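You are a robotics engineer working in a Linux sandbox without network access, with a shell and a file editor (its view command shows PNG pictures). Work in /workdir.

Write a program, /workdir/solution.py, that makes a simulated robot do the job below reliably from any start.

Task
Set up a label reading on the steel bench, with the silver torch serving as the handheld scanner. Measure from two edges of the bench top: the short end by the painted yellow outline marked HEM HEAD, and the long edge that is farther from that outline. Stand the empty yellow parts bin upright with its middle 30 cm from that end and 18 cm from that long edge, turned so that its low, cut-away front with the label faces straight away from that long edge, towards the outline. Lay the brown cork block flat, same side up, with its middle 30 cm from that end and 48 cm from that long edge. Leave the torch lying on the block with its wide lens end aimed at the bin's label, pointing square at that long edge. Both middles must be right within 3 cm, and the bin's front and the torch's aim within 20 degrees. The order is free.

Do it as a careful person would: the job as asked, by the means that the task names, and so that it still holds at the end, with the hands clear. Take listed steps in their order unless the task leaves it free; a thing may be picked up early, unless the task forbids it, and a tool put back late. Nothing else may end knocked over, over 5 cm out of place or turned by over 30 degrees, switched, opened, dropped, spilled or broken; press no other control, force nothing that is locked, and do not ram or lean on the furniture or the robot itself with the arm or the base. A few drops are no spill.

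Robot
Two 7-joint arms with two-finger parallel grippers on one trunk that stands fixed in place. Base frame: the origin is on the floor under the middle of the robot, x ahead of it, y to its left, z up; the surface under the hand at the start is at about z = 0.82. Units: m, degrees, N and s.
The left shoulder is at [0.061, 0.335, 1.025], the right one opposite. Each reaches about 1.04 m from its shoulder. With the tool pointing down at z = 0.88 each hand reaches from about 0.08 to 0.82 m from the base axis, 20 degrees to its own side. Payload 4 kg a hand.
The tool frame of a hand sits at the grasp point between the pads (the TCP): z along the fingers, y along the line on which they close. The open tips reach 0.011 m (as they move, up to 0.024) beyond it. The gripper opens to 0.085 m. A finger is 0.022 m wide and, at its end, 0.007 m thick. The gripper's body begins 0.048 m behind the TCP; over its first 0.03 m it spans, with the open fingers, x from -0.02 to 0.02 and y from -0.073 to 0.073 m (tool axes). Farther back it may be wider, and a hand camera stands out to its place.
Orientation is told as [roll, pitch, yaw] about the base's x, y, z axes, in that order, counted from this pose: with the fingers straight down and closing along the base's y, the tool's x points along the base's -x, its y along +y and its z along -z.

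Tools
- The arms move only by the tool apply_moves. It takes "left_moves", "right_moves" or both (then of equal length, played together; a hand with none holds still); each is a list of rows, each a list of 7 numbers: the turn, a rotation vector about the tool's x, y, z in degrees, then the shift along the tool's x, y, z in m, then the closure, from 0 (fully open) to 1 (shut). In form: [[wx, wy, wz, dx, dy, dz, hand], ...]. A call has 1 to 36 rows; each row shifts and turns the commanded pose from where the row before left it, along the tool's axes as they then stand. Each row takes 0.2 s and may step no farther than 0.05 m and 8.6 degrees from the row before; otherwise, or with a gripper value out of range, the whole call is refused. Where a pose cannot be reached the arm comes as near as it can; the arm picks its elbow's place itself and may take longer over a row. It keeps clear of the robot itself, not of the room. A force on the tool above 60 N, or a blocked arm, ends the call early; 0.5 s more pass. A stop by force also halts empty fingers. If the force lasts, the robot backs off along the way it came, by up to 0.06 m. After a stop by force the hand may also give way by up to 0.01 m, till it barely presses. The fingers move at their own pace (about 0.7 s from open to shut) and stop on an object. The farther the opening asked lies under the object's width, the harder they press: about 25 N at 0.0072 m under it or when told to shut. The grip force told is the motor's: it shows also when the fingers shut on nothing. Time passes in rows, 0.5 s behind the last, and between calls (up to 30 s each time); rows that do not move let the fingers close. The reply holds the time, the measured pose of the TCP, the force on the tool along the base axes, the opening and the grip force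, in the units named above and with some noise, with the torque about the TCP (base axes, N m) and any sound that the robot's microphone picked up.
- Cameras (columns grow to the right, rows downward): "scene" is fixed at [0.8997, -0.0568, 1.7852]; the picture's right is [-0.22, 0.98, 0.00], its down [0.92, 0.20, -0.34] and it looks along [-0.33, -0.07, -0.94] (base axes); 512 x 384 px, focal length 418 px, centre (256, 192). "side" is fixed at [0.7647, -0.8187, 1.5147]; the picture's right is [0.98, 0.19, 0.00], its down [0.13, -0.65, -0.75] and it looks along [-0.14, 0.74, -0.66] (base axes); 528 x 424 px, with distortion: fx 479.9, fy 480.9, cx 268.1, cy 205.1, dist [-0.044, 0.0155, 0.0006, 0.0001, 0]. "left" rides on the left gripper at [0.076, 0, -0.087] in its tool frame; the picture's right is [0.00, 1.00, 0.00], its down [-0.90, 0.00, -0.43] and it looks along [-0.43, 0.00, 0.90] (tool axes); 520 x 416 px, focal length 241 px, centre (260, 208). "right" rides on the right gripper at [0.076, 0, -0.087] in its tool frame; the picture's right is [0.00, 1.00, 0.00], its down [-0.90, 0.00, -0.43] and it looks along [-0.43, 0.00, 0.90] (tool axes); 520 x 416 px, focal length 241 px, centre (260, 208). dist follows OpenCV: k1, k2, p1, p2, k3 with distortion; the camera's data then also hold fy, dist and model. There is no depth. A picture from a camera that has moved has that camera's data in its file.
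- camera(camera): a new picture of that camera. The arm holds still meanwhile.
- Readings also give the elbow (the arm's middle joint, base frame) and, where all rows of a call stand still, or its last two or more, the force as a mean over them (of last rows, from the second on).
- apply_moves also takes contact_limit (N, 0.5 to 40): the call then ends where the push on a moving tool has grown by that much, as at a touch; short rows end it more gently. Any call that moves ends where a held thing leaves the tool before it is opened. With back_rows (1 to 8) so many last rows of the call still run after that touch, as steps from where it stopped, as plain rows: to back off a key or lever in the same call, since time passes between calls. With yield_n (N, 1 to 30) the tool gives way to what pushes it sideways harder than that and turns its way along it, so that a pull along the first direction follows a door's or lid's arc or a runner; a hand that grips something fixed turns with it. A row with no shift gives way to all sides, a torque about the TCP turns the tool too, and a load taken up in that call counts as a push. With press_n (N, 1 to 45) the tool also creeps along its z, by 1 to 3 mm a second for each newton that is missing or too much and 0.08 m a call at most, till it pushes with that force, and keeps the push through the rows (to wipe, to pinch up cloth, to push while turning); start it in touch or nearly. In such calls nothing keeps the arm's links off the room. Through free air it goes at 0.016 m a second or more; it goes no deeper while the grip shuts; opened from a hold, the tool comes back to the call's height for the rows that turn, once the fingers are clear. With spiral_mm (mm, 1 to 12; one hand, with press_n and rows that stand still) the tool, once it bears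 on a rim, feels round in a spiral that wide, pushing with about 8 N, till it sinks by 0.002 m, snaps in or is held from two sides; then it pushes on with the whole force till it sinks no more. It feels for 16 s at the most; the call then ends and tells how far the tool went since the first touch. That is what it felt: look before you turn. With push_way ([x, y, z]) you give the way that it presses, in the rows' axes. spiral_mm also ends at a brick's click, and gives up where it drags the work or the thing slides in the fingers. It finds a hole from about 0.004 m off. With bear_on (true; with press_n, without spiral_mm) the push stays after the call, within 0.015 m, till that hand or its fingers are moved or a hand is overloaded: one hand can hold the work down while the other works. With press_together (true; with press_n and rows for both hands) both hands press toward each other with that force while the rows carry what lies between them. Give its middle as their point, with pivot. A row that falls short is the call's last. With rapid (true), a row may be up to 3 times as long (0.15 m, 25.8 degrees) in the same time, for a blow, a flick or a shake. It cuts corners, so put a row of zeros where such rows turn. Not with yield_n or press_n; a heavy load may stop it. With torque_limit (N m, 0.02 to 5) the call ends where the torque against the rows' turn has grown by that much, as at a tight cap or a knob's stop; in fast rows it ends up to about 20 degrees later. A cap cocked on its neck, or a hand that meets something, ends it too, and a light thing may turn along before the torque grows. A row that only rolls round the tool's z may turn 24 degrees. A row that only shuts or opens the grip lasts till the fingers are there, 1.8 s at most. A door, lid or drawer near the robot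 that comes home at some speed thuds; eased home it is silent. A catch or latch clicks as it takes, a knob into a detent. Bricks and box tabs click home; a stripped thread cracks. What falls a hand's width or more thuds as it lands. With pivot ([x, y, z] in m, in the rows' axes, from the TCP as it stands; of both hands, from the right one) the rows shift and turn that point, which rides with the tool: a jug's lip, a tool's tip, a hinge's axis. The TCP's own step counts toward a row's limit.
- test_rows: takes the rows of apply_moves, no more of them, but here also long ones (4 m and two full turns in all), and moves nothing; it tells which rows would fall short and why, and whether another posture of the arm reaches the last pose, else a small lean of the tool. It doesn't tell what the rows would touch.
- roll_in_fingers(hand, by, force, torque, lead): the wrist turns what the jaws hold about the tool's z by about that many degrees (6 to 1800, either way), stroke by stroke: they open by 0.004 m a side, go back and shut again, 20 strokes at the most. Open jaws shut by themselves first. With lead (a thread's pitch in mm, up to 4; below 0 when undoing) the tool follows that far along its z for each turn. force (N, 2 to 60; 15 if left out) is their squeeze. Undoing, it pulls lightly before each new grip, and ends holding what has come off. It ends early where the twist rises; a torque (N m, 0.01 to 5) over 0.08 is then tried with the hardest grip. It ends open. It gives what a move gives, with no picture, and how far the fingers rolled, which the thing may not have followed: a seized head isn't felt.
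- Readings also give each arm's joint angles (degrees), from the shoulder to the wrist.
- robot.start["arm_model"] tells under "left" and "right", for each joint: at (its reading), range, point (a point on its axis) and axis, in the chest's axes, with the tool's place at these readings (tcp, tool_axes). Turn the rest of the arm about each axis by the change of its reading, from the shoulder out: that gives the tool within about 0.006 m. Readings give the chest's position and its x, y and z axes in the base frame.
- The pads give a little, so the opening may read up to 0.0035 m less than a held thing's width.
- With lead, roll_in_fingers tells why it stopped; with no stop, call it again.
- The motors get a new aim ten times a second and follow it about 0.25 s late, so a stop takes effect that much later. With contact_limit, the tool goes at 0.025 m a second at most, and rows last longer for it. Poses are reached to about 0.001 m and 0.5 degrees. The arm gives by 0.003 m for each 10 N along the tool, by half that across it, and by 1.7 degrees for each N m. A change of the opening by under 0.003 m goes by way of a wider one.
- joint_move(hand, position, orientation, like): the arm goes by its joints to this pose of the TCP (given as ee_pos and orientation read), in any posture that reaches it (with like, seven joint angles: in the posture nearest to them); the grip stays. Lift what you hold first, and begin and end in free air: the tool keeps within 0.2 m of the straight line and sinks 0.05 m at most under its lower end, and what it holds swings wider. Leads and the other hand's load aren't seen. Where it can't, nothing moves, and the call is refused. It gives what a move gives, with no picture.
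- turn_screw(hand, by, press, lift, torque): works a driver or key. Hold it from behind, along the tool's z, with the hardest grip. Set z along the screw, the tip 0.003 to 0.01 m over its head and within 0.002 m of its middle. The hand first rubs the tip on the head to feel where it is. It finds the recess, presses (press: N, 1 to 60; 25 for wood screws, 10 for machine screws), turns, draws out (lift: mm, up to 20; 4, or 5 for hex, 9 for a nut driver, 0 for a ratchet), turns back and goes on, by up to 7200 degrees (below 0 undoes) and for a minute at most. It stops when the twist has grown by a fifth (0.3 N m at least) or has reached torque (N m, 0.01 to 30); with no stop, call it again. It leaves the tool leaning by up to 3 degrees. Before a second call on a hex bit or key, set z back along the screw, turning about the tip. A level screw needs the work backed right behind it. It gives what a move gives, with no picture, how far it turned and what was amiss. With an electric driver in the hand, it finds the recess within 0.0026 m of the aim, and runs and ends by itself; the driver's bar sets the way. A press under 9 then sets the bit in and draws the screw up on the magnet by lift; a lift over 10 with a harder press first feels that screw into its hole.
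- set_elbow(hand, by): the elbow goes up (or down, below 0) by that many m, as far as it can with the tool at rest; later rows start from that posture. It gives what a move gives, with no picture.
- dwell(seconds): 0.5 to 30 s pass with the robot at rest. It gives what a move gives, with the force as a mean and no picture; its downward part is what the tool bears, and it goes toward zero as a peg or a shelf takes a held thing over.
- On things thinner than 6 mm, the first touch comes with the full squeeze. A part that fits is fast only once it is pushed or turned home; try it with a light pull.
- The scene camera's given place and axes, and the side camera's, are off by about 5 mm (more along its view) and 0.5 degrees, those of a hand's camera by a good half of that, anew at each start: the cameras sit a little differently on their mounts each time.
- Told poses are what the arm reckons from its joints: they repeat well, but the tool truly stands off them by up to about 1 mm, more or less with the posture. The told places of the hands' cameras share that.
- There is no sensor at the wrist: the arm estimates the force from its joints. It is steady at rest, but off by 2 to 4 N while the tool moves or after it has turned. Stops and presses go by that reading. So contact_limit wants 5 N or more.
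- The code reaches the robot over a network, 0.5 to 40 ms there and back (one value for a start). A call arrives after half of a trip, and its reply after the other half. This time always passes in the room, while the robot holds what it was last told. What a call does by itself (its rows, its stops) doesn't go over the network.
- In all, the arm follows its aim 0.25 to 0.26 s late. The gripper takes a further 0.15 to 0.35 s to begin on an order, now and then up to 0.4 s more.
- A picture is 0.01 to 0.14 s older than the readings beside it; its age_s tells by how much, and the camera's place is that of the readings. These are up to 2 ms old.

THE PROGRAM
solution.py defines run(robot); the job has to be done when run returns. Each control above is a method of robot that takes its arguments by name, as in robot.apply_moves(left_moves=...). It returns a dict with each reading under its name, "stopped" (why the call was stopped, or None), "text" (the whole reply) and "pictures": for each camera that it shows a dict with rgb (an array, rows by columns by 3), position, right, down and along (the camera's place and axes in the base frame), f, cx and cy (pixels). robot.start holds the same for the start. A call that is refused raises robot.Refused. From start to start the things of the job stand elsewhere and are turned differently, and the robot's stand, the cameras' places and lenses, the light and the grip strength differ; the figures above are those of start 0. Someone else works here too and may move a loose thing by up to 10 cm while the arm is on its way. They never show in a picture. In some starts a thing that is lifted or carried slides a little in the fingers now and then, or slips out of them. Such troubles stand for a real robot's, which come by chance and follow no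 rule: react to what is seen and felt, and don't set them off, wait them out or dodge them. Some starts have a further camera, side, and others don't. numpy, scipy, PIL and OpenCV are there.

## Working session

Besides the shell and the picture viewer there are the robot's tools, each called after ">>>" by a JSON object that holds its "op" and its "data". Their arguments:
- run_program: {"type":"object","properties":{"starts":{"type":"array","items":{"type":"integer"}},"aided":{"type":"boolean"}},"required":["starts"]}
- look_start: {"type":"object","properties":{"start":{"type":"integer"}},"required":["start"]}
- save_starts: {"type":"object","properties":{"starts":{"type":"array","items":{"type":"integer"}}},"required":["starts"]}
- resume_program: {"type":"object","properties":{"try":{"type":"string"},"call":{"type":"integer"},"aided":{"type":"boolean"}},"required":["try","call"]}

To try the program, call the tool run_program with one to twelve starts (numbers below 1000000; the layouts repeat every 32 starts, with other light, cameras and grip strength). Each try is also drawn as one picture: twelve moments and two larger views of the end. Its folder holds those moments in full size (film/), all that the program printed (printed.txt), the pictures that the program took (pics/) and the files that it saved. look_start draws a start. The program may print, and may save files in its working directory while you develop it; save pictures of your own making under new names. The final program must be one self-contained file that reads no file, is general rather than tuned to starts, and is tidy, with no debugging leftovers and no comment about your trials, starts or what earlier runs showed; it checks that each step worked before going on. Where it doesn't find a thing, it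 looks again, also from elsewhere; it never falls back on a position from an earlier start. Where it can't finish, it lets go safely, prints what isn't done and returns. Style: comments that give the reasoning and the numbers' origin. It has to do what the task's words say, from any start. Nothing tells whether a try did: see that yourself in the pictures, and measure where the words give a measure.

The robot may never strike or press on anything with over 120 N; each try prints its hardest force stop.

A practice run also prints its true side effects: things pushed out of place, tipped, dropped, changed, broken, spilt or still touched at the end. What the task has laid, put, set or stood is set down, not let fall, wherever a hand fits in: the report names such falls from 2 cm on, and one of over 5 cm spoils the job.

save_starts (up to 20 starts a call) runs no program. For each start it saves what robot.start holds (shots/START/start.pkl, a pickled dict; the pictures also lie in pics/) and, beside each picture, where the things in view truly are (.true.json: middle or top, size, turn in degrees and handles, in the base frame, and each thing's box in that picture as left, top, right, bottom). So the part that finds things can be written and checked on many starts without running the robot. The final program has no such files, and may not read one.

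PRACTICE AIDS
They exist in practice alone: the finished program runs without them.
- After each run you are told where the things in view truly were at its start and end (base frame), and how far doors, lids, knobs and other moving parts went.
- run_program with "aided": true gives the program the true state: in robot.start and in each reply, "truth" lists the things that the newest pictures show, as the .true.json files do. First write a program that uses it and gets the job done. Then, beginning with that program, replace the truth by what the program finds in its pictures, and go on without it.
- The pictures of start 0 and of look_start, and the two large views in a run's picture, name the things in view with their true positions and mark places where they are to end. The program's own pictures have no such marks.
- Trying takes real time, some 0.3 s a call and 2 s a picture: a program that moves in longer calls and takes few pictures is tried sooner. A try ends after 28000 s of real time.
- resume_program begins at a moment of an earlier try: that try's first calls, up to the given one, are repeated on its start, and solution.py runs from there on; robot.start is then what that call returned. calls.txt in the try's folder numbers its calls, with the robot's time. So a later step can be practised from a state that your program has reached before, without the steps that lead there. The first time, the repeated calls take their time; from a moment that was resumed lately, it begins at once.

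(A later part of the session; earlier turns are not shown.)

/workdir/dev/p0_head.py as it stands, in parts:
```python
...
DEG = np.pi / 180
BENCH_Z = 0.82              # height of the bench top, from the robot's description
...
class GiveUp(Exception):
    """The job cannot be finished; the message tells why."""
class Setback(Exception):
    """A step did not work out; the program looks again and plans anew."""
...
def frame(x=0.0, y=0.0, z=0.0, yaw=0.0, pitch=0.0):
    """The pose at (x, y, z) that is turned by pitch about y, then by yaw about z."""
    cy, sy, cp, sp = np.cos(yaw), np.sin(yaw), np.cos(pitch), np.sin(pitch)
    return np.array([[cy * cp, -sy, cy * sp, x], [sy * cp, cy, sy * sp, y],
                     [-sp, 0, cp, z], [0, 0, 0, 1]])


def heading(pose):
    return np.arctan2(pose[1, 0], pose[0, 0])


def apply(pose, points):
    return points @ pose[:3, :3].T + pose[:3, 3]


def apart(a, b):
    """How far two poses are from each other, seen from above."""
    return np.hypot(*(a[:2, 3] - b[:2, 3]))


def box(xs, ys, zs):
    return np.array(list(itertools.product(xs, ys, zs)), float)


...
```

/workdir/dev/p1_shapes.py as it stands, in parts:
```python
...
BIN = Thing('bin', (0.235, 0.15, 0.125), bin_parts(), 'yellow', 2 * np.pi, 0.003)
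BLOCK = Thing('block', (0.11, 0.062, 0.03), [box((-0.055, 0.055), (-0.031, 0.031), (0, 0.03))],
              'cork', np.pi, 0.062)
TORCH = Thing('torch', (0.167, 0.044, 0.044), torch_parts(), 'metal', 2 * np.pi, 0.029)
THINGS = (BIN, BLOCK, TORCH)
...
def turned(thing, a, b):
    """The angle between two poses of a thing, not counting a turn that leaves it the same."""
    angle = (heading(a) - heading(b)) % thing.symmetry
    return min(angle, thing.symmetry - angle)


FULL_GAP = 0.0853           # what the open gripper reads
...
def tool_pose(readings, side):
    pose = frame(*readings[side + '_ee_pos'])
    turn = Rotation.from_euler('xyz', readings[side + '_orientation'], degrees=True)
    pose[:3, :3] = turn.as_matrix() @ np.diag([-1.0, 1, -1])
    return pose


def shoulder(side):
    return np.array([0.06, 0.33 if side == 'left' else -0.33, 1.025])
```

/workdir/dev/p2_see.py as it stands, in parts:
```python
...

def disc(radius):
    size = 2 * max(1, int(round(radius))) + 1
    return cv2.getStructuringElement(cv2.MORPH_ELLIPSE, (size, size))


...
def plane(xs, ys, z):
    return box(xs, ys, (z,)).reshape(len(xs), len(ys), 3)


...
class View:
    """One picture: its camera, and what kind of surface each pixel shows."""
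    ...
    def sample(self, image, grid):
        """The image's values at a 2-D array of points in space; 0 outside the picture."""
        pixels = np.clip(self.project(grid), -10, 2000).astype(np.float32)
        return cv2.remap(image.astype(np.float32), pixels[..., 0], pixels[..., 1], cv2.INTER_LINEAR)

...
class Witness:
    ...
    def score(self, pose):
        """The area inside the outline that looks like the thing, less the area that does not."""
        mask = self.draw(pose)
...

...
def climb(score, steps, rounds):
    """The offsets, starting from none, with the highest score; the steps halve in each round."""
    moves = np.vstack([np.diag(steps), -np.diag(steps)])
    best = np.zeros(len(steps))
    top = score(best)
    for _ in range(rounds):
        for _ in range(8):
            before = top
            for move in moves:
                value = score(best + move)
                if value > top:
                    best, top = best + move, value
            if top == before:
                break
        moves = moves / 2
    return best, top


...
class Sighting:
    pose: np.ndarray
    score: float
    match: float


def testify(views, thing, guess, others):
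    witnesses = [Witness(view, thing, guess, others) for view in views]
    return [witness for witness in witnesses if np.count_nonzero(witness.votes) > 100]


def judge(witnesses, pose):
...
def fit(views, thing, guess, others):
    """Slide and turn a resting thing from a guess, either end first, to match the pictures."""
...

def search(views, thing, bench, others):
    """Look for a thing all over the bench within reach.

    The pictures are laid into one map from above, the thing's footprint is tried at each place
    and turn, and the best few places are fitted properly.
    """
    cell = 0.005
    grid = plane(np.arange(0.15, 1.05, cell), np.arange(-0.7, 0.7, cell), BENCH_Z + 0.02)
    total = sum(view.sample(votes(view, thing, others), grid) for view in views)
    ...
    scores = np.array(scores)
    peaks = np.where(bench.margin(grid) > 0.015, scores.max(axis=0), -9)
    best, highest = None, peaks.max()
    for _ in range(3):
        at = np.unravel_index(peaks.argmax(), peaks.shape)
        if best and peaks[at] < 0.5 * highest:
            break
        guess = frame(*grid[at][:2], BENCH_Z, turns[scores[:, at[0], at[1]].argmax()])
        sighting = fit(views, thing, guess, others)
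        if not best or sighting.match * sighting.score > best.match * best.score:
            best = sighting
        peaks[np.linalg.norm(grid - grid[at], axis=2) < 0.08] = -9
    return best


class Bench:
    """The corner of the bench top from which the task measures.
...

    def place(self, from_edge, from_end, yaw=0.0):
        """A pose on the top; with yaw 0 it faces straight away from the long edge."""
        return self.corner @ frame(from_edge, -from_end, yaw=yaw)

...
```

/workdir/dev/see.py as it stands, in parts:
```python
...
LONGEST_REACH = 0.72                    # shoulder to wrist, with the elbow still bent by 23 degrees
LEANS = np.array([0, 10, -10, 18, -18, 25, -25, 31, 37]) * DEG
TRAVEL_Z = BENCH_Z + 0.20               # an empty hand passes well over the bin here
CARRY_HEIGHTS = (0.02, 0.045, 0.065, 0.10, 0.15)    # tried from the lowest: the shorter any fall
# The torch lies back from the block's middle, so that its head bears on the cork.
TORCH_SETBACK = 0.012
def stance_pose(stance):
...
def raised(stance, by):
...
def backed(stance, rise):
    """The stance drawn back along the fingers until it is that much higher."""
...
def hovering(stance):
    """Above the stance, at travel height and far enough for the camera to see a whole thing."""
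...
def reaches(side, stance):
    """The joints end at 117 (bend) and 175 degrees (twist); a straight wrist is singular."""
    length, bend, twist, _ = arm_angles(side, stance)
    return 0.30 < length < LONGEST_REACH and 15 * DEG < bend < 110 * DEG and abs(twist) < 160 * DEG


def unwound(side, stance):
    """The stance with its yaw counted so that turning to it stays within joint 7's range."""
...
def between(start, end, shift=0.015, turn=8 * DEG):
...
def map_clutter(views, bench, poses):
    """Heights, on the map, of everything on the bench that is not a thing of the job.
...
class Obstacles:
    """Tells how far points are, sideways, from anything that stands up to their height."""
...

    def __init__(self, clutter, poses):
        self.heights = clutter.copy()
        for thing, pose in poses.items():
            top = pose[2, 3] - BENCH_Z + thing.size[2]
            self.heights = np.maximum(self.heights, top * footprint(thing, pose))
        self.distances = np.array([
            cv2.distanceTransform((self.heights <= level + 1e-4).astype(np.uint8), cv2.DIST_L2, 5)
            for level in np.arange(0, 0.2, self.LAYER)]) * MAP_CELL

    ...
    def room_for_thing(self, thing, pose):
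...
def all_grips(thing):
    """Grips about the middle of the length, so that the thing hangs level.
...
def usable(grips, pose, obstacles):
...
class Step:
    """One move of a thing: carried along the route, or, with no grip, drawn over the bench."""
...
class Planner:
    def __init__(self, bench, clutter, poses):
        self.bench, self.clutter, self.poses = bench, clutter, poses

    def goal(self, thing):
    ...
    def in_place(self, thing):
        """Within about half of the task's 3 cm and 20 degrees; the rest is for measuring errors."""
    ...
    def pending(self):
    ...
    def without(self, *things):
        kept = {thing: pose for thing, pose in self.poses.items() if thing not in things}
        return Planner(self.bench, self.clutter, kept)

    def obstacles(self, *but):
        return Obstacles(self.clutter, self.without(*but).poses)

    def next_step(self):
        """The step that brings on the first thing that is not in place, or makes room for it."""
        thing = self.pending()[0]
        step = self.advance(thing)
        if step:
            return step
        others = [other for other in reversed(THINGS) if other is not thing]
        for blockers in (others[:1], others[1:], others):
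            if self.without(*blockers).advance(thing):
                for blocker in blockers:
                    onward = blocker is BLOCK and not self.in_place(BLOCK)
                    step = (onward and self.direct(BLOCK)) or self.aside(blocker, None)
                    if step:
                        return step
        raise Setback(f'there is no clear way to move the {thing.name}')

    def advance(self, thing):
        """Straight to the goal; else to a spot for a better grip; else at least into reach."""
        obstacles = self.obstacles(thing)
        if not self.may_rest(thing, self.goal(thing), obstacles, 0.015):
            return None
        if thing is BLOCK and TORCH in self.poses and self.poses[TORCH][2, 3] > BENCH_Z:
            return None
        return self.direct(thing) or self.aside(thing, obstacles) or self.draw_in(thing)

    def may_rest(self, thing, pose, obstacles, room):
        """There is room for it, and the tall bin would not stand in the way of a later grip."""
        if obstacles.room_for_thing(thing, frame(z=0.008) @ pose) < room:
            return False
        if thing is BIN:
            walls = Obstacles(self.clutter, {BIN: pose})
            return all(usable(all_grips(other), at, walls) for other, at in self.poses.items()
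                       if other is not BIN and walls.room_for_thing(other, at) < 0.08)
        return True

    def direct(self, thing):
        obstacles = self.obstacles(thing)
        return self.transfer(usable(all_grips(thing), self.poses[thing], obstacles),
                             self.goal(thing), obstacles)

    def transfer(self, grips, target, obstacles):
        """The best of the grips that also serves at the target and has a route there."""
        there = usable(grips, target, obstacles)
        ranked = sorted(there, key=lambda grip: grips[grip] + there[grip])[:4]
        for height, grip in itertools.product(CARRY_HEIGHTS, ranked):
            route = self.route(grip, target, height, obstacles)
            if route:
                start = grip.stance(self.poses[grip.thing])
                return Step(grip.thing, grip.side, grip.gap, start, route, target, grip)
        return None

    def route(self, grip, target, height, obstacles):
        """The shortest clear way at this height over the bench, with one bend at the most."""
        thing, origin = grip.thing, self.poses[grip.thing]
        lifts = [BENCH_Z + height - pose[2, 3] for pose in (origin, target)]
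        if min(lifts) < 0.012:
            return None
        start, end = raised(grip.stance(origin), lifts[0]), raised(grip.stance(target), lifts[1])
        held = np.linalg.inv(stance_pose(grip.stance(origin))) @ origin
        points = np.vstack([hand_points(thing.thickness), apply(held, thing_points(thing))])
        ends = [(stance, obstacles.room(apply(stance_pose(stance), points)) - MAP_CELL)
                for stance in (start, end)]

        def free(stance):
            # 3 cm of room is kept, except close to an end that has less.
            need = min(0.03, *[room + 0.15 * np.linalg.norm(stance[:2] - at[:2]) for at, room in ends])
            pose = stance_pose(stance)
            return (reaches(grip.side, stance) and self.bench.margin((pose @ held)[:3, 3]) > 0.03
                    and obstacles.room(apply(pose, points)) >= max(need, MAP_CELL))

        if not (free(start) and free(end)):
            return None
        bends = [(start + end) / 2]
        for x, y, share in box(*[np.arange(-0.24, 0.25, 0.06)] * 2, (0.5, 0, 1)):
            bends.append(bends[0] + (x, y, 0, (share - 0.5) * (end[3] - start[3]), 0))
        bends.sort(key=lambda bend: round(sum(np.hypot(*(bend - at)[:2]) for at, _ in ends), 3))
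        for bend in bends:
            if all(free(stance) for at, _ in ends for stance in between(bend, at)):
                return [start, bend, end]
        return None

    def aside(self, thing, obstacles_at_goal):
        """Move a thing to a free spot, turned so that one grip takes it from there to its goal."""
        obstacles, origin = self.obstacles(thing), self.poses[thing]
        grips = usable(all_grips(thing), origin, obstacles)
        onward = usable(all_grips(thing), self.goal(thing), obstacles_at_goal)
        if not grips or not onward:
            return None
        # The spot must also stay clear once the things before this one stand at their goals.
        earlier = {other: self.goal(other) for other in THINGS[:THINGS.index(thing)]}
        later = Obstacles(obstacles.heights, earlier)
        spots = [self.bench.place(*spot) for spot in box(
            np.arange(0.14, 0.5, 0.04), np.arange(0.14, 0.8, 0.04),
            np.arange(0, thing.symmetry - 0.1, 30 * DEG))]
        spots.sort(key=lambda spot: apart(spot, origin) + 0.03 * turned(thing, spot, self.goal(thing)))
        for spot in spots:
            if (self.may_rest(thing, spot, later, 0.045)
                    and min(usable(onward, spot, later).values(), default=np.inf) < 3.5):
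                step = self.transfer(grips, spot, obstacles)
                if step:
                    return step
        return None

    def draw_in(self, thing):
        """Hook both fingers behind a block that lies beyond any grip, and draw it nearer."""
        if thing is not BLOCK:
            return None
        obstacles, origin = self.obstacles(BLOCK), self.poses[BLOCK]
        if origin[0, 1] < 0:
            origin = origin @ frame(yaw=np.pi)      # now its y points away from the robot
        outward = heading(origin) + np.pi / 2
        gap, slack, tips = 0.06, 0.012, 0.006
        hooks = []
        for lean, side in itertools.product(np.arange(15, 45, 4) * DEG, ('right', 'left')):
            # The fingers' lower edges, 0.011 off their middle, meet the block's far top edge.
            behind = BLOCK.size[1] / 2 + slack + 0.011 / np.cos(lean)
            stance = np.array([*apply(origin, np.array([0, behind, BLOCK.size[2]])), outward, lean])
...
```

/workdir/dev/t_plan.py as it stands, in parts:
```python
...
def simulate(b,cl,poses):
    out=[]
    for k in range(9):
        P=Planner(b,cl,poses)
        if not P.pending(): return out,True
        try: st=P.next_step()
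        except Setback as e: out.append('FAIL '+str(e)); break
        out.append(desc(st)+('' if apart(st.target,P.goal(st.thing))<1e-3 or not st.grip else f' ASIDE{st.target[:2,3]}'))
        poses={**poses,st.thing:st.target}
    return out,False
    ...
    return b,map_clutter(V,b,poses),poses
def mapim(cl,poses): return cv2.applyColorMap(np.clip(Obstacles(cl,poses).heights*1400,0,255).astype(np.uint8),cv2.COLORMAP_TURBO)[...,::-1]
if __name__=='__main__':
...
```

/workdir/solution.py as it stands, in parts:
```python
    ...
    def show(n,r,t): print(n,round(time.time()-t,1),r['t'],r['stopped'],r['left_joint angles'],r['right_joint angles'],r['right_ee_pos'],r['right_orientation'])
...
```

View /workdir/dev/t.png

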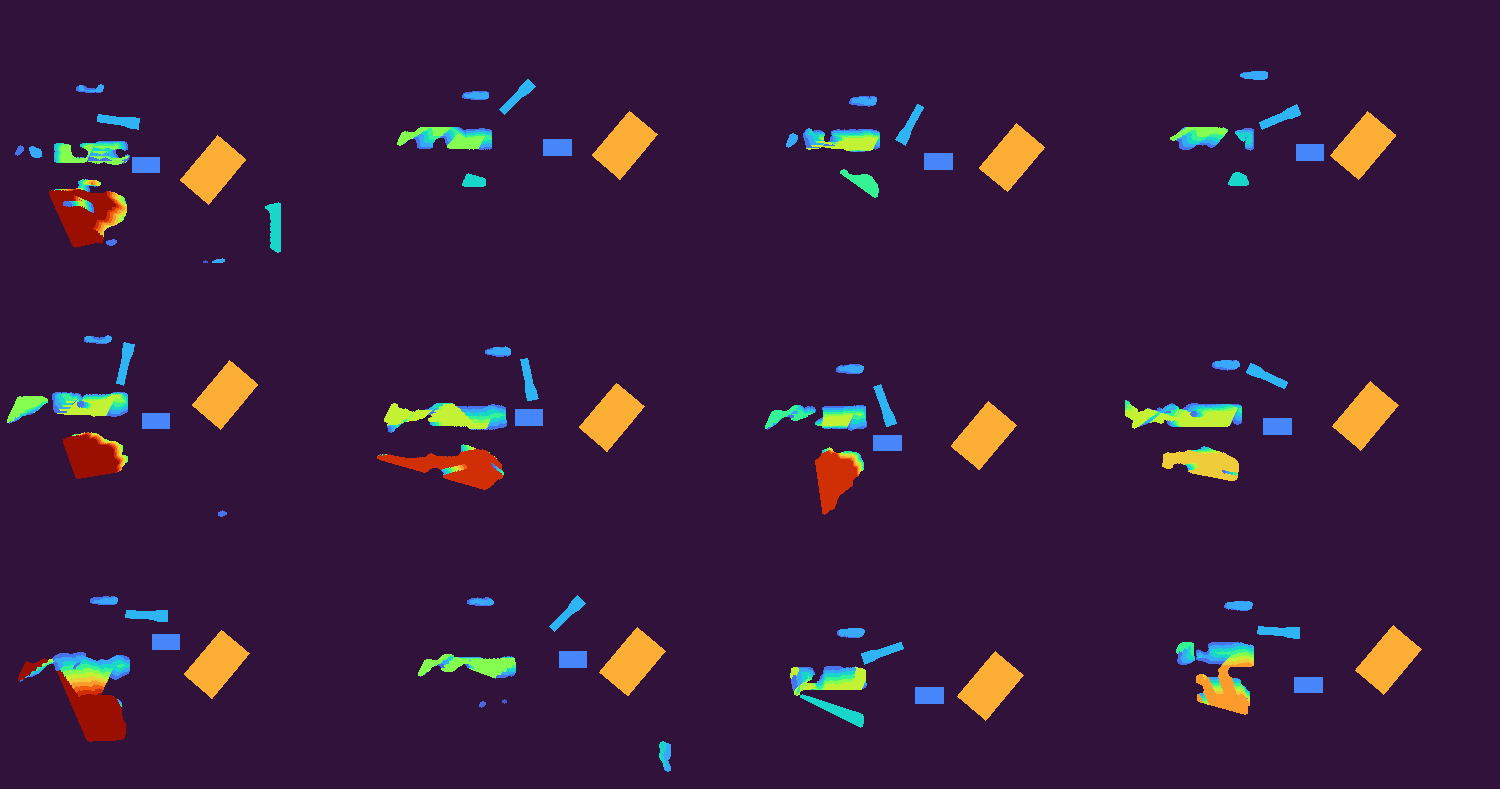

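```bash
cd /workdir/dev; python3 - <<'E'
s=open('p3_plan.py').read()
def rep(a,b):
    global s
    assert s.count(a)==1,a
    s=s.replace(a,b)
def cut(a,b,new):
    global s
    i=s.index(a); j=s.index(b,i); s=s[:i]+new+s[j:]
rep("[0, 10, -10, 18, -18, 25, -25, 31, 37]","[0, 10, -10, 18, -18, 25, 31, 37]")
rep("0.30 < length","0.29 < length"); rep("abs(twist) < 160 * DEG","abs(twist) < 145 * DEG")
rep('''    def __init__(self, clutter, poses):
        self.heights = clutter.copy()
        for thing, pose in poses.items():''','''    def __init__(self, clutter, things_and_poses):
        self.heights = clutter.copy()
        for thing, pose in things_and_poses:''')
rep('''    def __init__(self, bench, clutter, poses):
        self.bench, self.clutter, self.poses = bench, clutter, poses
''','''    def __init__(self, bench, clutter, poses, heights=CARRY_HEIGHTS):
        self.bench, self.clutter, self.poses, self.heights = bench, clutter, poses, heights
''')
rep("return Planner(self.bench, self.clutter, kept)","return Planner(self.bench, self.clutter, kept, self.heights)")
rep("self.without(*but).poses)","self.without(*but).poses.items())")
cut("    def next_step(","    def advance(",'''    def next_step(self):
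        """The step that brings on the first thing that is not in place, or makes room for it.

        An extra step is preferred to carrying a thing high over another.
        """
        thing = self.pending()[0]
        for heights in (CARRY_HEIGHTS[:2], CARRY_HEIGHTS):
            planner = Planner(self.bench, self.clutter, self.poses, heights)
            step = planner.advance(thing) or planner.make_room(thing)
            if step:
                return step
        raise Setback(f'there is no clear way to move the {thing.name}')

    def make_room(self, thing):
        """Find which other things of the job keep this one from moving, and move one of them."""
        others = [other for other in reversed(THINGS) if other is not thing]
        for count in (1, 2):
            wishes = [(blockers, self.without(*blockers).advance(thing))
                      for blockers in itertools.combinations(others, count)]
            wishes = [(blocker, wish) for blockers, wish in wishes if wish for blocker in blockers]
            for blocker, wish in wishes:
                held = np.linalg.inv(stance_pose(wish.route[0])) @ self.poses[thing]
                swept = [(thing, stance_pose(stance) @ held)
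                         for leg in zip(wish.route, wish.route[1:]) for stance in between(*leg)]
                onward = blocker is BLOCK and not self.in_place(BLOCK) and self.goal_free(BLOCK)
                step = ((onward and self.direct(BLOCK)) or self.aside(blocker, swept)
                        or self.draw_in(blocker))
                if step:
                    return step
            if wishes:
                break
        return None

''')
cut("    def advance(","    def direct(",'''    def advance(self, thing):
        """Straight to the goal; else to a spot for a better grip; else at least into reach."""
        if not self.goal_free(thing):
            return None
        return self.direct(thing) or self.aside(thing, []) or self.draw_in(thing)

    def goal_free(self, thing):
        return self.may_rest(thing, self.goal(thing), self.obstacles(thing), 0.015)

    def may_rest(self, thing, pose, obstacles, room):
        """There is room for it, and the tall bin would not stand in the way of a later grip."""
        if obstacles.room_for_thing(thing, frame(z=0.008) @ pose) < room:
            return False
        if thing is BIN:
            walls = Obstacles(np.zeros_like(self.clutter), [(BIN, pose)])
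            return all(usable(all_grips(other), at, walls) for other, at in self.poses.items()
                       if other is not BIN and walls.room_for_thing(other, at) < 0.07)
        return True

    def grips_now(self, thing, obstacles):
        if thing is BLOCK and TORCH in self.poses and self.poses[TORCH][2, 3] > BENCH_Z + 0.01:
            return {}       # the torch lies on it
        return usable(all_grips(thing), self.poses[thing], obstacles)

''')
cut("    def direct(","    def route(",'''    def direct(self, thing):
        obstacles = self.obstacles(thing)
        return self.transfer(thing, self.grips_now(thing, obstacles), self.goal(thing), obstacles)

    def transfer(self, thing, grips, target, obstacles):
        """The best of the grips that also serves at the target and has a route there."""
        targets = [target @ frame(yaw=turn) for turn in np.arange(0, 2 * np.pi, thing.symmetry)]
        options = [(grips[grip] + cost, grip, pose) for pose in targets
                   for grip, cost in usable(grips, pose, obstacles).items()]
        options.sort(key=lambda option: option[0])
        for height, (_, grip, pose) in itertools.product(self.heights, options[:4]):
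            route = self.route(grip, pose, height, obstacles)
            if route:
                start = grip.stance(self.poses[thing])
                return Step(thing, grip.side, grip.gap, start, route, pose, grip)
        return None

''')
cut("    def aside(","    def draw_in(",'''    def aside(self, thing, reserved):
        """Move a thing to a free spot, turned so that one grip takes it from there to its goal."""
        obstacles, origin, goal = self.obstacles(thing), self.poses[thing], self.goal(thing)
        grips = self.grips_now(thing, obstacles)
        # The spot must also be clear once the things before this one stand at their goals.
        earlier = [(other, self.goal(other)) for other in THINGS[:THINGS.index(thing)]]
        onward = usable(all_grips(thing), goal, Obstacles(self.clutter, earlier))
        if not grips or not onward:
            return None
        later = Obstacles(obstacles.heights, earlier)
        taken = Obstacles(later.heights, reserved)
        spots = [self.bench.place(*spot) for spot in box(
            np.arange(0.14, 0.5, 0.04), np.arange(0.14, 0.8, 0.04),
            np.arange(0, thing.symmetry - 0.1, 30 * DEG))]
        spots.sort(key=lambda spot: apart(spot, origin) + 0.03 * turned(thing, spot, goal))
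        good = (spot for spot in spots
                if (apart(spot, origin) > 0.025 or turned(thing, spot, origin) > 20 * DEG)
                and self.may_rest(thing, spot, taken, 0.045)
                and min(usable(onward, spot, later).values(), default=np.inf) < EASY_GRIP)
        steps = (self.transfer(thing, grips, spot, obstacles) for spot in itertools.islice(good, 12))
        return next(filter(None, steps), None)

''')
rep("# The torch lies back","EASY_GRIP = 3.2                         # a cost (see Grip) that leaves reach and room to spare\n# The torch lies back")
rep('''        if origin[0, 1] < 0:''','''        if origin[0, 3] < shoulder('right')[0] + LONGEST_REACH - 0.08:
            return None                             # reach is not what is lacking
        if origin[0, 1] < 0:''')
open('p3_plan.py','w').write(s)
s=open('t_plan.py').read().replace("Obstacles(cl,poses)","Obstacles(cl,poses.items())").replace("range(9)","range(8)"); open('t_plan.py','w').write(s)
E
cat > p4_act.py <<'E'
# ------------------------------------------------------------------------------------------------
# Moving
# ------------------------------------------------------------------------------------------------

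# Where an idle hand waits: out of the fixed cameras' view, its own camera facing the work.
PARKED = {'left': np.array([0.46, 0.50, 1.16, 80 * DEG, -20 * DEG]),
          'right': np.array([0.46, -0.55, 1.16, -100 * DEG, -20 * DEG])}
# Further places to look from when something is not found.
LOOKOUTS = (('right', np.array([0.60, -0.30, 1.20, 0, 20 * DEG])),
            ('left', np.array([0.60, 0.15, 1.20, 0, 20 * DEG])),
            ('right', np.array([0.78, -0.12, 1.18, 10 * DEG, 40 * DEG])))
ELBOW_UP = [0, 20, 0, 80, 0, 80, 0]     # the posture that arm_angles reckons with
SHUT = 0.0


class Arms:
    """The robot's controls, in stances and finger gaps."""

    def __init__(self, robot):
        self.robot = robot
        self.readings = robot.start
        self.fixed_cameras = [name for name in robot.start['pictures'] if name not in PARKED]
        self.asked_gap = {side: FULL_GAP for side in PARKED}

    def pose(self, side):
        return tool_pose(self.readings, side)

    def stance(self, side):
        pose = self.pose(side)
        yaw = np.arctan2(pose[0, 1], -pose[1, 1])
        return unwound(side, np.array([*pose[:3, 3], yaw, np.arctan2(pose[2, 0], -pose[2, 2])]))

    def gap(self, side):
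        return self.readings[side + '_finger_gap']

    def look(self, camera):
        return View(camera, self.robot.camera(camera=camera)['pictures'][camera], self.readings)

    def _row(self, side, motion):
        closure = np.clip(1 - self.asked_gap[side] / FULL_GAP, 0, 1)
        return [float(value) for value in (*motion, closure)]

    def _play(self, side, rows, **options):
        for first in range(0, len(rows), 36):
            moves = {side + '_moves': rows[first:first + 36]}
            self.readings = self.robot.apply_moves(**moves, **options)
            if self.readings['stopped']:
                return self.readings['stopped']
        return None

    def move(self, side, stances, shift=0.04, turn=8 * DEG, **options):
        """Go through the stances by rows of that size; gives the reason if the move was stopped."""
        knots = [self.stance(side), *stances]
        poses = [self.pose(side)] + [stance_pose(stance) for leg in zip(knots, knots[1:])
                                     for stance in between(*leg, shift, turn)[1:]]
        rows = []
        for before, after in zip(poses, poses[1:]):
            change = np.linalg.inv(before) @ after
            twist = Rotation.from_matrix(change[:3, :3]).as_rotvec(degrees=True)
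            twist *= min(1.0, 8.5 / max(np.linalg.norm(twist), 1e-6))       # a row's limit is 8.6
            rows.append(self._row(side, [*twist, *change[:3, 3]]))
        return self._play(side, rows, **options)

    def go(self, side, stances, **options):
        """Move, and make sure that the hand has arrived."""
        for _ in range(2):
            stopped = self.move(side, stances, **options)
            if stopped:
                raise Setback(f'the {side} hand was stopped: {stopped}')
            stances = stances[-1:]
            off = np.linalg.inv(stance_pose(stances[0])) @ self.pose(side)
            if (np.linalg.norm(off[:3, 3]) < 0.004
                    and Rotation.from_matrix(off[:3, :3]).magnitude() < 2.5 * DEG):
                return
        raise Setback(f'the {side} hand fell short')

    def set_gap(self, side, gap):
        self.asked_gap[side] = gap
        self._play(side, [self._row(side, [0] * 6)])

    def rise(self, side):
        """Draw the empty hand back along its fingers to travel height."""
        stance = self.stance(side)
        if stance[2] < TRAVEL_Z - 0.005:
            self.move(side, [backed(stance, TRAVEL_Z - stance[2])], shift=0.025)

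    def travel(self, side, stance):
        """Take the empty hand to a stance at travel height; by the joints if rows fall short."""
        self.rise(side)
        try:
            self.go(side, [unwound(side, stance)])
        except Setback:
            if self.readings['stopped'] or not self.swing(side, raised(stance, 0.04)):
                raise
            self.go(side, [unwound(side, stance)])

    def swing(self, side, stance):
        """Go by the joints, into the elbow-up posture; tells whether the robot found a way."""
        turn = Rotation.from_matrix(stance_pose(stance)[:3, :3] @ np.diag([-1.0, 1, -1]))
        try:
            self.readings = self.robot.joint_move(
                hand=side, position=stance[:3].tolist(),
                orientation=turn.as_euler('xyz', degrees=True).tolist(), like=ELBOW_UP)
        except self.robot.Refused:
            return False
        return True

    def park(self, side):
        if np.linalg.norm(self.stance(side)[:3] - PARKED[side][:3]) > 0.02:
            self.rise(side)
            self.asked_gap[side] = FULL_GAP
            self.travel(side, PARKED[side])


# ------------------------------------------------------------------------------------------------
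# The job
# ------------------------------------------------------------------------------------------------

FOUND = 0.55                # the least match (see Witness) that counts as seeing a thing
MOST_ROUNDS = 24            # three to six are needed if nothing goes amiss


class Job:
    def __init__(self, robot):
        self.arms = Arms(robot)
        self.bench = None
        self.poses = {}
        self.clutter = None
        self.undone = list(THINGS)

    def planner(self):
        return Planner(self.bench, self.clutter, self.poses)

    def others(self, thing):
        return {other: pose for other, pose in self.poses.items() if other is not thing}

    def run(self):
        for side in PARKED:
            self.arms.swing(side, PARKED[side])
        setbacks = 0
        for _ in range(MOST_ROUNDS):
            try:
                self.survey()
                self.undone = self.planner().pending()
                if not self.undone:
                    return
                self.carry_out(self.planner().next_step())
                setbacks = 0
            except Setback as setback:
                print(f'Looking again: {setback}.')
                setbacks += 1
                if setbacks == 7:
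                    raise GiveUp(str(setback)) from setback
        raise GiveUp('the things did not stay in place')

    # -- Looking ---------------------------------------------------------------------------------

    def survey(self):
        """Find the bench's corner, the three things and the clutter, with the hands clear."""
        for side in PARKED:
            self.arms.park(side)
        views = [self.arms.look(camera) for camera in (*self.arms.fixed_cameras, *PARKED)]
        missing = self.interpret(views)
        for side, stance in LOOKOUTS:
            if missing:
                self.arms.travel(side, stance)
                views.append(self.arms.look(side))
                self.arms.park(side)
                missing = self.interpret(views)
        if missing:
            raise Setback(f'the {missing} is not to be seen')
        self.clutter = map_clutter(views, self.bench, self.poses)

    def interpret(self, views):
        """Take the poses from these pictures; gives the name of what they do not show."""
        if not self.bench:
            bench = Bench(views)
            if not bench.confirmed(views):
                return 'corner of the bench by the painted outline'
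            self.bench = bench
        poses = {}
        for thing in THINGS:
            sighting = self.find(views, thing, poses)
            if sighting.match < FOUND:
                return thing.name
            poses[thing] = sighting.pose
            # A pose measured from close by is kept while these far views agree with it.
            known = self.poses.get(thing)
            if (known is not None and np.linalg.norm((known - sighting.pose)[:3, 3]) < 0.01
                    and turned(thing, known, sighting.pose) < 6 * DEG):
                poses[thing] = known
        self.poses = poses
        return None

    def find(self, views, thing, others):
        """Look where the thing was last seen and, unless it is plainly there, everywhere."""
        sightings = []
        if thing in self.poses:
            sightings.append(fit_resting(views, thing, self.poses[thing], others))
        if not sightings or sightings[0].match < 0.75:
            sightings.append(search(views, thing, self.bench, others))
        return max(sightings, key=Sighting.merit)

    def look_closely(self, side, thing):
        """Measure the thing with the hand's camera; gives how far its ends were off."""
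        known = self.poses[thing]
        sighting = fit_resting([self.arms.look(side)], thing, known, self.others(thing))
        if sighting.match < FOUND:
            raise Setback(f'the {thing.name} is not where it was')
        self.poses[thing] = sighting.pose
        return apart(known, sighting.pose) + turned(thing, known, sighting.pose) * thing.size[0] / 2

    def check_hold(self, step, held):
        """Where the thing hangs now, in the tool frame."""
        thing, tool = step.thing, self.arms.pose(step.side)
        # The pads give by up to 3.5 mm; the bin's wall is too thin to be told by the gap.
        if not -0.008 < self.arms.gap(step.side) - thing.thickness < 0.009:
            raise Setback(f'the fingers do not hold the {thing.name} as they should')
        sighting = fit_held([self.arms.look(step.side)], thing, tool @ held, step.grip.spot)
        if sighting.match < FOUND - 0.1:            # the fingers hide and shade a part of it
            raise Setback(f'the {thing.name} is not seen in the fingers')
        return np.linalg.inv(tool) @ sighting.pose

    # -- Handling --------------------------------------------------------------------------------

    def carry_out(self, step):
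        step = self.approach(step)
        if not step:
            return
        if step.grip:
            self.carry(step)
        else:
            self.arms.go(step.side, step.route, shift=0.005, contact_limit=15)
            away = step.route[-1] + step.start - step.route[0]
            self.arms.move(step.side, [away, raised(away, 0.05)], shift=0.015)
            self.poses[step.thing] = step.target
        self.arms.move(step.side, [hovering(self.arms.stance(step.side))], shift=0.025)
        self.look_closely(step.side, step.thing)

    def approach(self, step):
        """Bring the open fingers to the thing, looking on the way; gives the step as last planned."""
        arms, thing, side = self.arms, step.thing, step.side
        close = False
        for _ in range(8):
            arms.asked_gap[side] = step.gap
            if close:
                arms.go(side, [self.over(step)], shift=0.03)
            else:
                arms.travel(side, hovering(step.start))
            shifted = self.look_closely(side, thing)
            if not self.planner().pending():
                return None
            before, step = step, self.planner().next_step(step)
            if (step.thing, step.side) != (thing, side):
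                return None
            similar = np.abs(step.start - before.start).max() < 0.2 and shifted < 0.02
            if close and similar:
                arms.asked_gap[side] = step.gap
                arms.go(side, [self.over(step), step.start], shift=0.005, contact_limit=10)
                return step
            close = similar
        raise Setback(f'the {thing.name} does not lie still')

    @staticmethod
    def over(step):
        """The stance with the fingertips just above the thing."""
        return backed(step.start, 0.055) if step.grip else raised(step.start, 0.045)

    def carry(self, step):
        """Grip the thing, carry it along the route and set it down."""
        arms, thing, side = self.arms, step.thing, step.side
        arms.set_gap(side, SHUT)
        held = np.linalg.inv(stance_pose(step.start)) @ self.poses[thing]
        rest = step.start
        try:
            if abs(arms.gap(side) - thing.thickness) > 0.008:
                raise Setback(f'the fingers have not closed on the {thing.name}')
            arms.go(side, step.route[:1], shift=0.01)
            held = self.check_hold(step, held)
            arms.go(side, step.route[1:], shift=0.02, turn=6 * DEG)
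            rest = step.grip.stance(step.target)
            held = self.check_hold(step, held)
            # Make up for what the thing has slid along the fingers.
            rest[:2] += (step.target - stance_pose(rest) @ held)[:2, 3]
            arms.go(side, [np.array([*rest[:2], *step.route[-1][2:]])], shift=0.01)
            self.poses[thing] = step.target
        finally:
            self.set_down(step, min(rest[2], arms.stance(side)[2]))

    def set_down(self, step, height):
        """Lower the hand until what it holds bears on something, at about that height; let go."""
        arms, side = self.arms, step.side
        stance = arms.stance(side)
        if arms.gap(side) > step.thing.thickness - 0.008 and stance[2] > height + 0.002:
            # At 1.5 mm a row the arm's lag of 0.25 s adds only some 6 N after the touch.
            arms.move(side, [raised(stance, height - 0.004 - stance[2])],
                      shift=0.0015, contact_limit=6)
        arms.set_gap(side, step.gap)


def run(robot):
    job = Job(robot)
    try:
        job.run()
        print('The bin, the block and the torch are in place.')
    except (GiveUp, robot.Refused) as trouble:
        print(f'Stopped: {trouble}. Not in place: {", ".join(thing.name for thing in job.undone)}.')
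        for side in PARKED:
            job.arms.rise(side)
E
python3 - <<'E'
def edit(f):
    global s,name
    name=f; s=open(f).read()
def rep(a,b):
    global s
    assert s.count(a)==1,a
    s=s.replace(a,b); open(name,'w').write(s)
edit('p2_see.py')
rep('''    match: float
''','''    match: float

    def merit(self):
        return self.score * self.match
''')
rep("if not best or sighting.match * sighting.score > best.match * best.score:","if not best or sighting.merit() > best.merit():")
rep("sighting = fit(views, thing, guess, others)","sighting = fit_resting(views, thing, guess, others)")
rep('''def search(views''','''def fit_resting(views, thing, guess, others):
    """Fit a thing on the bench or, if it is the torch and its middle is over the block, on that."""
    def at(height):
        return fit(views, thing, frame(*guess[:2, 3], BENCH_Z + height, heading(guess)), others)

    if thing is TORCH and BLOCK in others and apart(guess, others[BLOCK]) < 0.1:
        sighting = at(BLOCK.size[2])
        middle = apply(np.linalg.inv(others[BLOCK]), sighting.pose[:3, 3])
        if (np.abs(middle[:2]) < np.array(BLOCK.size[:2]) / 2).all() and sighting.match > FOUND:
            return sighting
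    return at(0)


def fit_held(views, thing, guess, spot):
    """Fit a gripped thing: between the pads it can only slide, and swing about the grip's spot."""
    witnesses = testify(views, thing, guess, {})

    def pose(offset):
        swing = frame(*spot, pitch=offset[2]) @ frame(*np.negative(spot))
        return guess @ frame(offset[0], 0, offset[1]) @ swing

    offset, _ = climb(lambda offset: sum(w.score(pose(offset)) for w in witnesses),
                      (0.004, 0.004, 4 * DEG), 3)
    return judge(witnesses, pose(offset))


def search(views''')
rep('''    def place(self''','''    def confirmed(self, views):
        """Steel gives way to floor across both edges, and the painted outline lies as it should."""
        def share(surface, from_edge, from_end):
            grid = apply(self.corner, plane(np.arange(*from_edge, 0.005),
                                            -np.arange(*from_end, 0.005), 0))
            seen = sum(view.sample(view.clear, grid).sum() for view in views)
            return sum(view.sample(getattr(view, surface) & view.clear, grid).sum()
                       for view in views) / max(seen, 1.0)

        inside, outside, along = (0.01, 0.035), (-0.035, -0.01), (0.02, 0.45)
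        return (share('steel', inside, along) - share('steel', outside, along) > 0.3
                and share('steel', along, inside) - share('steel', along, outside) > 0.3
                and share('yellow', (0.42, 0.8), (0, 0.65)) > 0.015)

    def place(self''')
rep('''def disc(radius)''','''FOUND = 0.55                # the least match (see Witness) that counts as seeing a thing


def disc(radius)''')
edit('p4_act.py')
rep("FOUND = 0.55                # the least match (see Witness) that counts as seeing a thing\n","")
edit('p3_plan.py')
rep('''    def next_step(self):''','''    def next_step(self, begun=None):''')
rep('''        An extra step is preferred to carrying a thing high over another.
        """
''','''        A step that is begun keeps its grip and target if it can. An extra step is preferred to
        carrying a thing high over another.
        """
        if begun and begun.grip:
            obstacles = self.obstacles(begun.thing)
            grips = usable([begun.grip], self.poses[begun.thing], obstacles)
            step = self.transfer(begun.thing, grips, begun.target, obstacles)
            if step and step.route[0][2] < begun.route[0][2] + 0.005:
                return step
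''')
E
cat > edit.py <<'E'
class F:
    def __init__(s,n): s.n='/workdir/dev/'+n; s.s=open(s.n).read()
    def rep(s,a,b):
        assert s.s.count(a)==1,(s.s.count(a),a)
        s.s=s.s.replace(a,b); open(s.n,'w').write(s.s); return s
    def cut(s,a,b,new):
        i=s.s.index(a); j=s.s.index(b,i); s.s=s.s[:i]+new+s.s[j:]; open(s.n,'w').write(s.s); return s
E
cat > p9_dev.py <<'E'


# ---- development logging ----
import pickle, time
_LOG = []
def _f(p): return f'({p[0,3]:.3f} {p[1,3]:.3f} {p[2,3]:.3f} y{heading(p)/DEG:.1f} p{-np.arcsin(p[2,0])/DEG:.1f})'
class _Spy:
    def __init__(s, r): s.r = r; s.start = r.start; s.Refused = r.Refused; s.last = r.start; s.t0 = time.time()
    def __getattr__(s, n):
        def call(**k):
            x = getattr(s.r, n)(**k)
            if n == 'camera':
                tr = [t for t in x.get('truth', []) if t['name'] in ('parts bin', 'sanding block', 'torch')]
                _LOG.append((k['camera'], x['pictures'][k['camera']], {a: b for a, b in s.last.items() if a != 'pictures'}, tr))
                print(f'  pic{len(_LOG)-1}', k['camera'], *[f"{t['name'][-5:]}{t['centre']}y{t['yaw']}t{t['tilt']}" for t in tr])
            else:
                s.last = x
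                h = k.get('hand') or ('left' if 'left_moves' in k else 'right')
                print(f"  mv t{x['t']} r{time.time()-s.t0:.0f} {n[0]} {h[0]} n{len(k.get(h+'_moves', []))}", x[h+'_ee_pos'], 'F', x[h+'_wrist_force'], 'g', x[h+'_finger_gap'], x[h+'_grasp_force'], 'q', [round(q) for q in x[h+'_joint angles']], x['stopped'] or '', *[l for l in x['text'].split('\n') if 'sound' in l or 'heard' in l])
            return x
        return call
def _wrap(name):
    f = globals()[name]
    def g(views, thing, guess, *a):
        r = f(views, thing, guess, *a)
        print(f'  {name} {thing.name} {_f(guess)} -> {_f(r.pose)} m{r.match:.2f} s{r.score:.0f}')
        _FITS.append((name, len(_LOG), len(views), thing.name, guess, r.pose, r.match, {k.name: v for k, v in a[0].items()} if isinstance(a[0], dict) else a[0]))
        return r
    globals()[name] = g
_FITS = []
_wrap('fit_resting'); _wrap('fit_held')
_co = Job.carry_out
def _carry_out(self, st):
    print('STEP', st.thing.name, st.side, 'draw' if not st.grip else '', f'lean{st.start[4]/DEG:.0f} yaw{st.start[3]/DEG:.0f} h{st.route[0][2]-st.start[2]:.3f} to', _f(st.target), 'bench', _f(self.bench.corner))
    _MAPS.append(self.clutter.astype('f2'))
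    return _co(self, st)
_MAPS = []
Job.carry_out = _carry_out
_run = run
def run(robot):
    try: _run(_Spy(robot))
    finally: pickle.dump((_LOG, _FITS, _MAPS), open('log.pkl', 'wb'))
E
cat > build.sh <<'E'
cd /workdir/dev; cat p0_head.py p1_shapes.py p2_see.py p3_plan.py p4_act.py > see.py
if [ "$1" = final ]; then cp see.py ../solution.py; else cat see.py p9_dev.py > ../solution.py; fi
E
sh build.sh; export OMP_NUM_THREADS=1 OPENBLAS_NUM_THREADS=1; python3 t_plan.py none $(seq 0 31) | sed 's/ h0.020//g; s/ g0.0[568][05]//g'
```

```text
0 4.5s bin:l l25 y-40>-1 | DRAW r lean15 [-0.07  0.03] | block:r l0 y90>-0 ASIDE[ 0.69 -0.21] | block:r l0 y-0>29 ASIDE[ 0.69 -0.21] | block:r l31 y29>-1 | torch:r l0 y-98>-31 ASIDE[ 0.53 -0.37] | torch:r l0 y-31>-61 ASIDE[ 0.53 -0.37] | torch:r l0 y-61>-31 ASIDE[ 0.53 -0.37]
1 0.6s bin:l l0 y-40>0 | block:r l18 y90>0 | torch:l l31 y-45>-0 h0.045
2 1.0s bin:l l10 y-40>-0 | DRAW r lean15 [-0.05  0.  ] | block:r l25 y90>-0 | torch:r l10 y151>0 ASIDE[ 0.6 -0.2] | torch:r l25 y0>0 h0.045
3 0.4s bin:l l10 y-40>0 | block:r l25 y90>0 | torch:l l31 y-67>0 h0.045
4 1.3s bin:l l0 y-40>0 | DRAW r lean15 [-0.05  0.  ] | block:r l25 y90>-0 | torch:r l0 y-13>-0 ASIDE[ 0.48 -0.32] | torch:l l37 y-0>0 h0.045
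5 0.9s bin:l l10 y-40>-0 | block:r l18 y90>-0 ASIDE[ 0.77 -0.2 ] | block:r l31 y-0>-0 | torch:r l0 y12>150 ASIDE[ 0.57 -0.24] | torch:l l37 y-30>0 h0.045
6 1.8s bin:l l18 y-40>0 | torch:r l0 y20>-120 ASIDE[ 0.57 -0.25] | DRAW r lean23 [-0.14  0.  ] | block:r l25 y90>0 | torch:r l31 y60>-0 h0.045
7 0.6s bin:l l10 y-40>-0 | DRAW r lean15 [-0.06  0.  ] | block:r l25 y90>-0 | torch:r l31 y65>0 h0.045
8 0.7s bin:r l0 y-40>-1 | block:r l18 y-90>-0 | torch:l l31 y-93>-0 h0.045
9 1.3s torch:l l0 y-45>-0 ASIDE[ 0.44 -0.11] | block:r l0 y90>30 ASIDE[ 0.64 -0.11] | bin:l l0 y-40>0 | block:r l25 y30>-0 | torch:l l25 y0>0 h0.045
10 1.0s bin:l l10 y-40>-0 | DRAW r lean19 [-0.08  0.  ] | block:r l25 y90>0 | torch:r l0 y109>30 ASIDE[ 0.61 -0.29] | torch:r l31 y30>-0 h0.045
11 0.6s bin:l l0 y-40>-0 | DRAW r lean15 [-0.03  0.  ] | block:r l18 y90>-1 | torch:l l25 y-94>-1 h0.045
12 0.9s bin:r l0 y-40>0 | DRAW r lean15 [-0.03  0.  ] | block:r l25 y90>1 | torch:r l0 y43>150 ASIDE[ 0.53 -0.25] | torch:r l31 y-30>0 h0.045
13 1.1s bin:l l10 y-40>0 | DRAW r lean23 [-0.14  0.  ] | block:r l25 y-90>-0 | torch:r l0 y-104>-30 ASIDE[ 0.53 -0.25] | torch:r l31 y-30>0 h0.045
14 0.3s bin:l l0 y-40>-0 | block:r l25 y90>0 | torch:r l31 y35>0 h0.045
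15 0.4s bin:l l10 y-40>-1 | block:r l25 y90>-0 | torch:r l31 y-65>-1 h0.045
16 0.8s bin:l l10 y-40>-0 | DRAW r lean27 [-0.12  0.  ] | block:r l31 y90>0 | torch:r l37 y63>-0 h0.045
17 0.4s bin:l l0 y-40>-0 | block:r l25 y90>-1 | torch:l l25 y-108>-0 h0.045
18 0.8s bin:l l0 y-40>0 | block:r l18 y90>0 | torch:r l0 y-127>-0 ASIDE[ 0.52 -0.2 ] | torch:l l37 y0>0 h0.045
19 0.4s bin:l l0 y-40>0 | block:r l31 y90>-0 | torch:r l31 y109>0 h0.045
20 1.8s bin:l l10 y-40>-1 | block:r l0 y90>-0 ASIDE[ 0.69 -0.15] | block:l l31 y-0>-0 h0.045 | torch:r l0 y-101>-0 ASIDE[ 0.52 -0.27] | torch:l l31 y-0>-0 h0.045
21 1.0s torch:r l0 y24>0 ASIDE[ 0.39 -0.11] | bin:l l0 y-40>0 | block:r l18 y90>0 | torch:l l18 y0>1 h0.045
22 0.8s bin:l l10 y-40>-0 | DRAW r lean19 [-0.09  0.  ] | block:r l25 y90>0 | torch:l l31 y-72>-0 h0.045
23 1.2s torch:r l0 y-48>-0 ASIDE[ 0.44 -0.2 ] | bin:l l0 y-40>0 | block:r l25 y90>0 | torch:l l37 y-0>0 h0.045
24 0.9s bin:l l0 y-40>-1 | block:r l18 y90>-0 | torch:r l0 y40>-0 ASIDE[ 0.39 -0.29] | torch:l l25 y-0>-0 h0.045
25 1.5s block:r l0 y90>30 ASIDE[ 0.64 -0.16] | bin:l l0 y-40>1 | block:r l25 y30>0 | torch:r l0 y12>150 ASIDE[ 0.44 -0.24] | torch:l l31 y-30>1 h0.045
26 1.6s torch:r l0 y31>-30 ASIDE[ 0.53 -0.26] | bin:l l10 y-40>-0 | DRAW r lean15 [-0.09  0.  ] | block:r l25 y90>0 | torch:r l31 y-30>-0 h0.045
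27 1.3s torch:r l0 y44>-0 ASIDE[ 0.48 -0.16] | bin:l l10 y-40>-0 | block:r l25 y90>0 | torch:l l25 y0>0 h0.045
28 0.4s bin:l l10 y-40>0 | block:r l25 y90>0 | torch:r l31 y84>0 h0.045
29 4.3s torch:r l0 y-3>149 ASIDE[ 0.61 -0.2 ] | bin:l l10 y-40>-1 | torch:r l0 y-31>-90 ASIDE[ 0.57 -0.24] | DRAW r lean35 [-0.18  0.  ] | block:r l31 y90>-0 | torch:l l37 y-90>-0 h0.045
30 0.5s bin:l l10 y-40>0 | block:r l25 y90>0 | torch:l l31 y-100>-0 h0.045
31 1.2s bin:l l0 y-40>1 | block:l l25 y-90>1 g0.076 | torch:r l-18 y165>0 h0.045 ASIDE[ 0.47 -0.19] | torch:l l18 y0>1 h0.045
```

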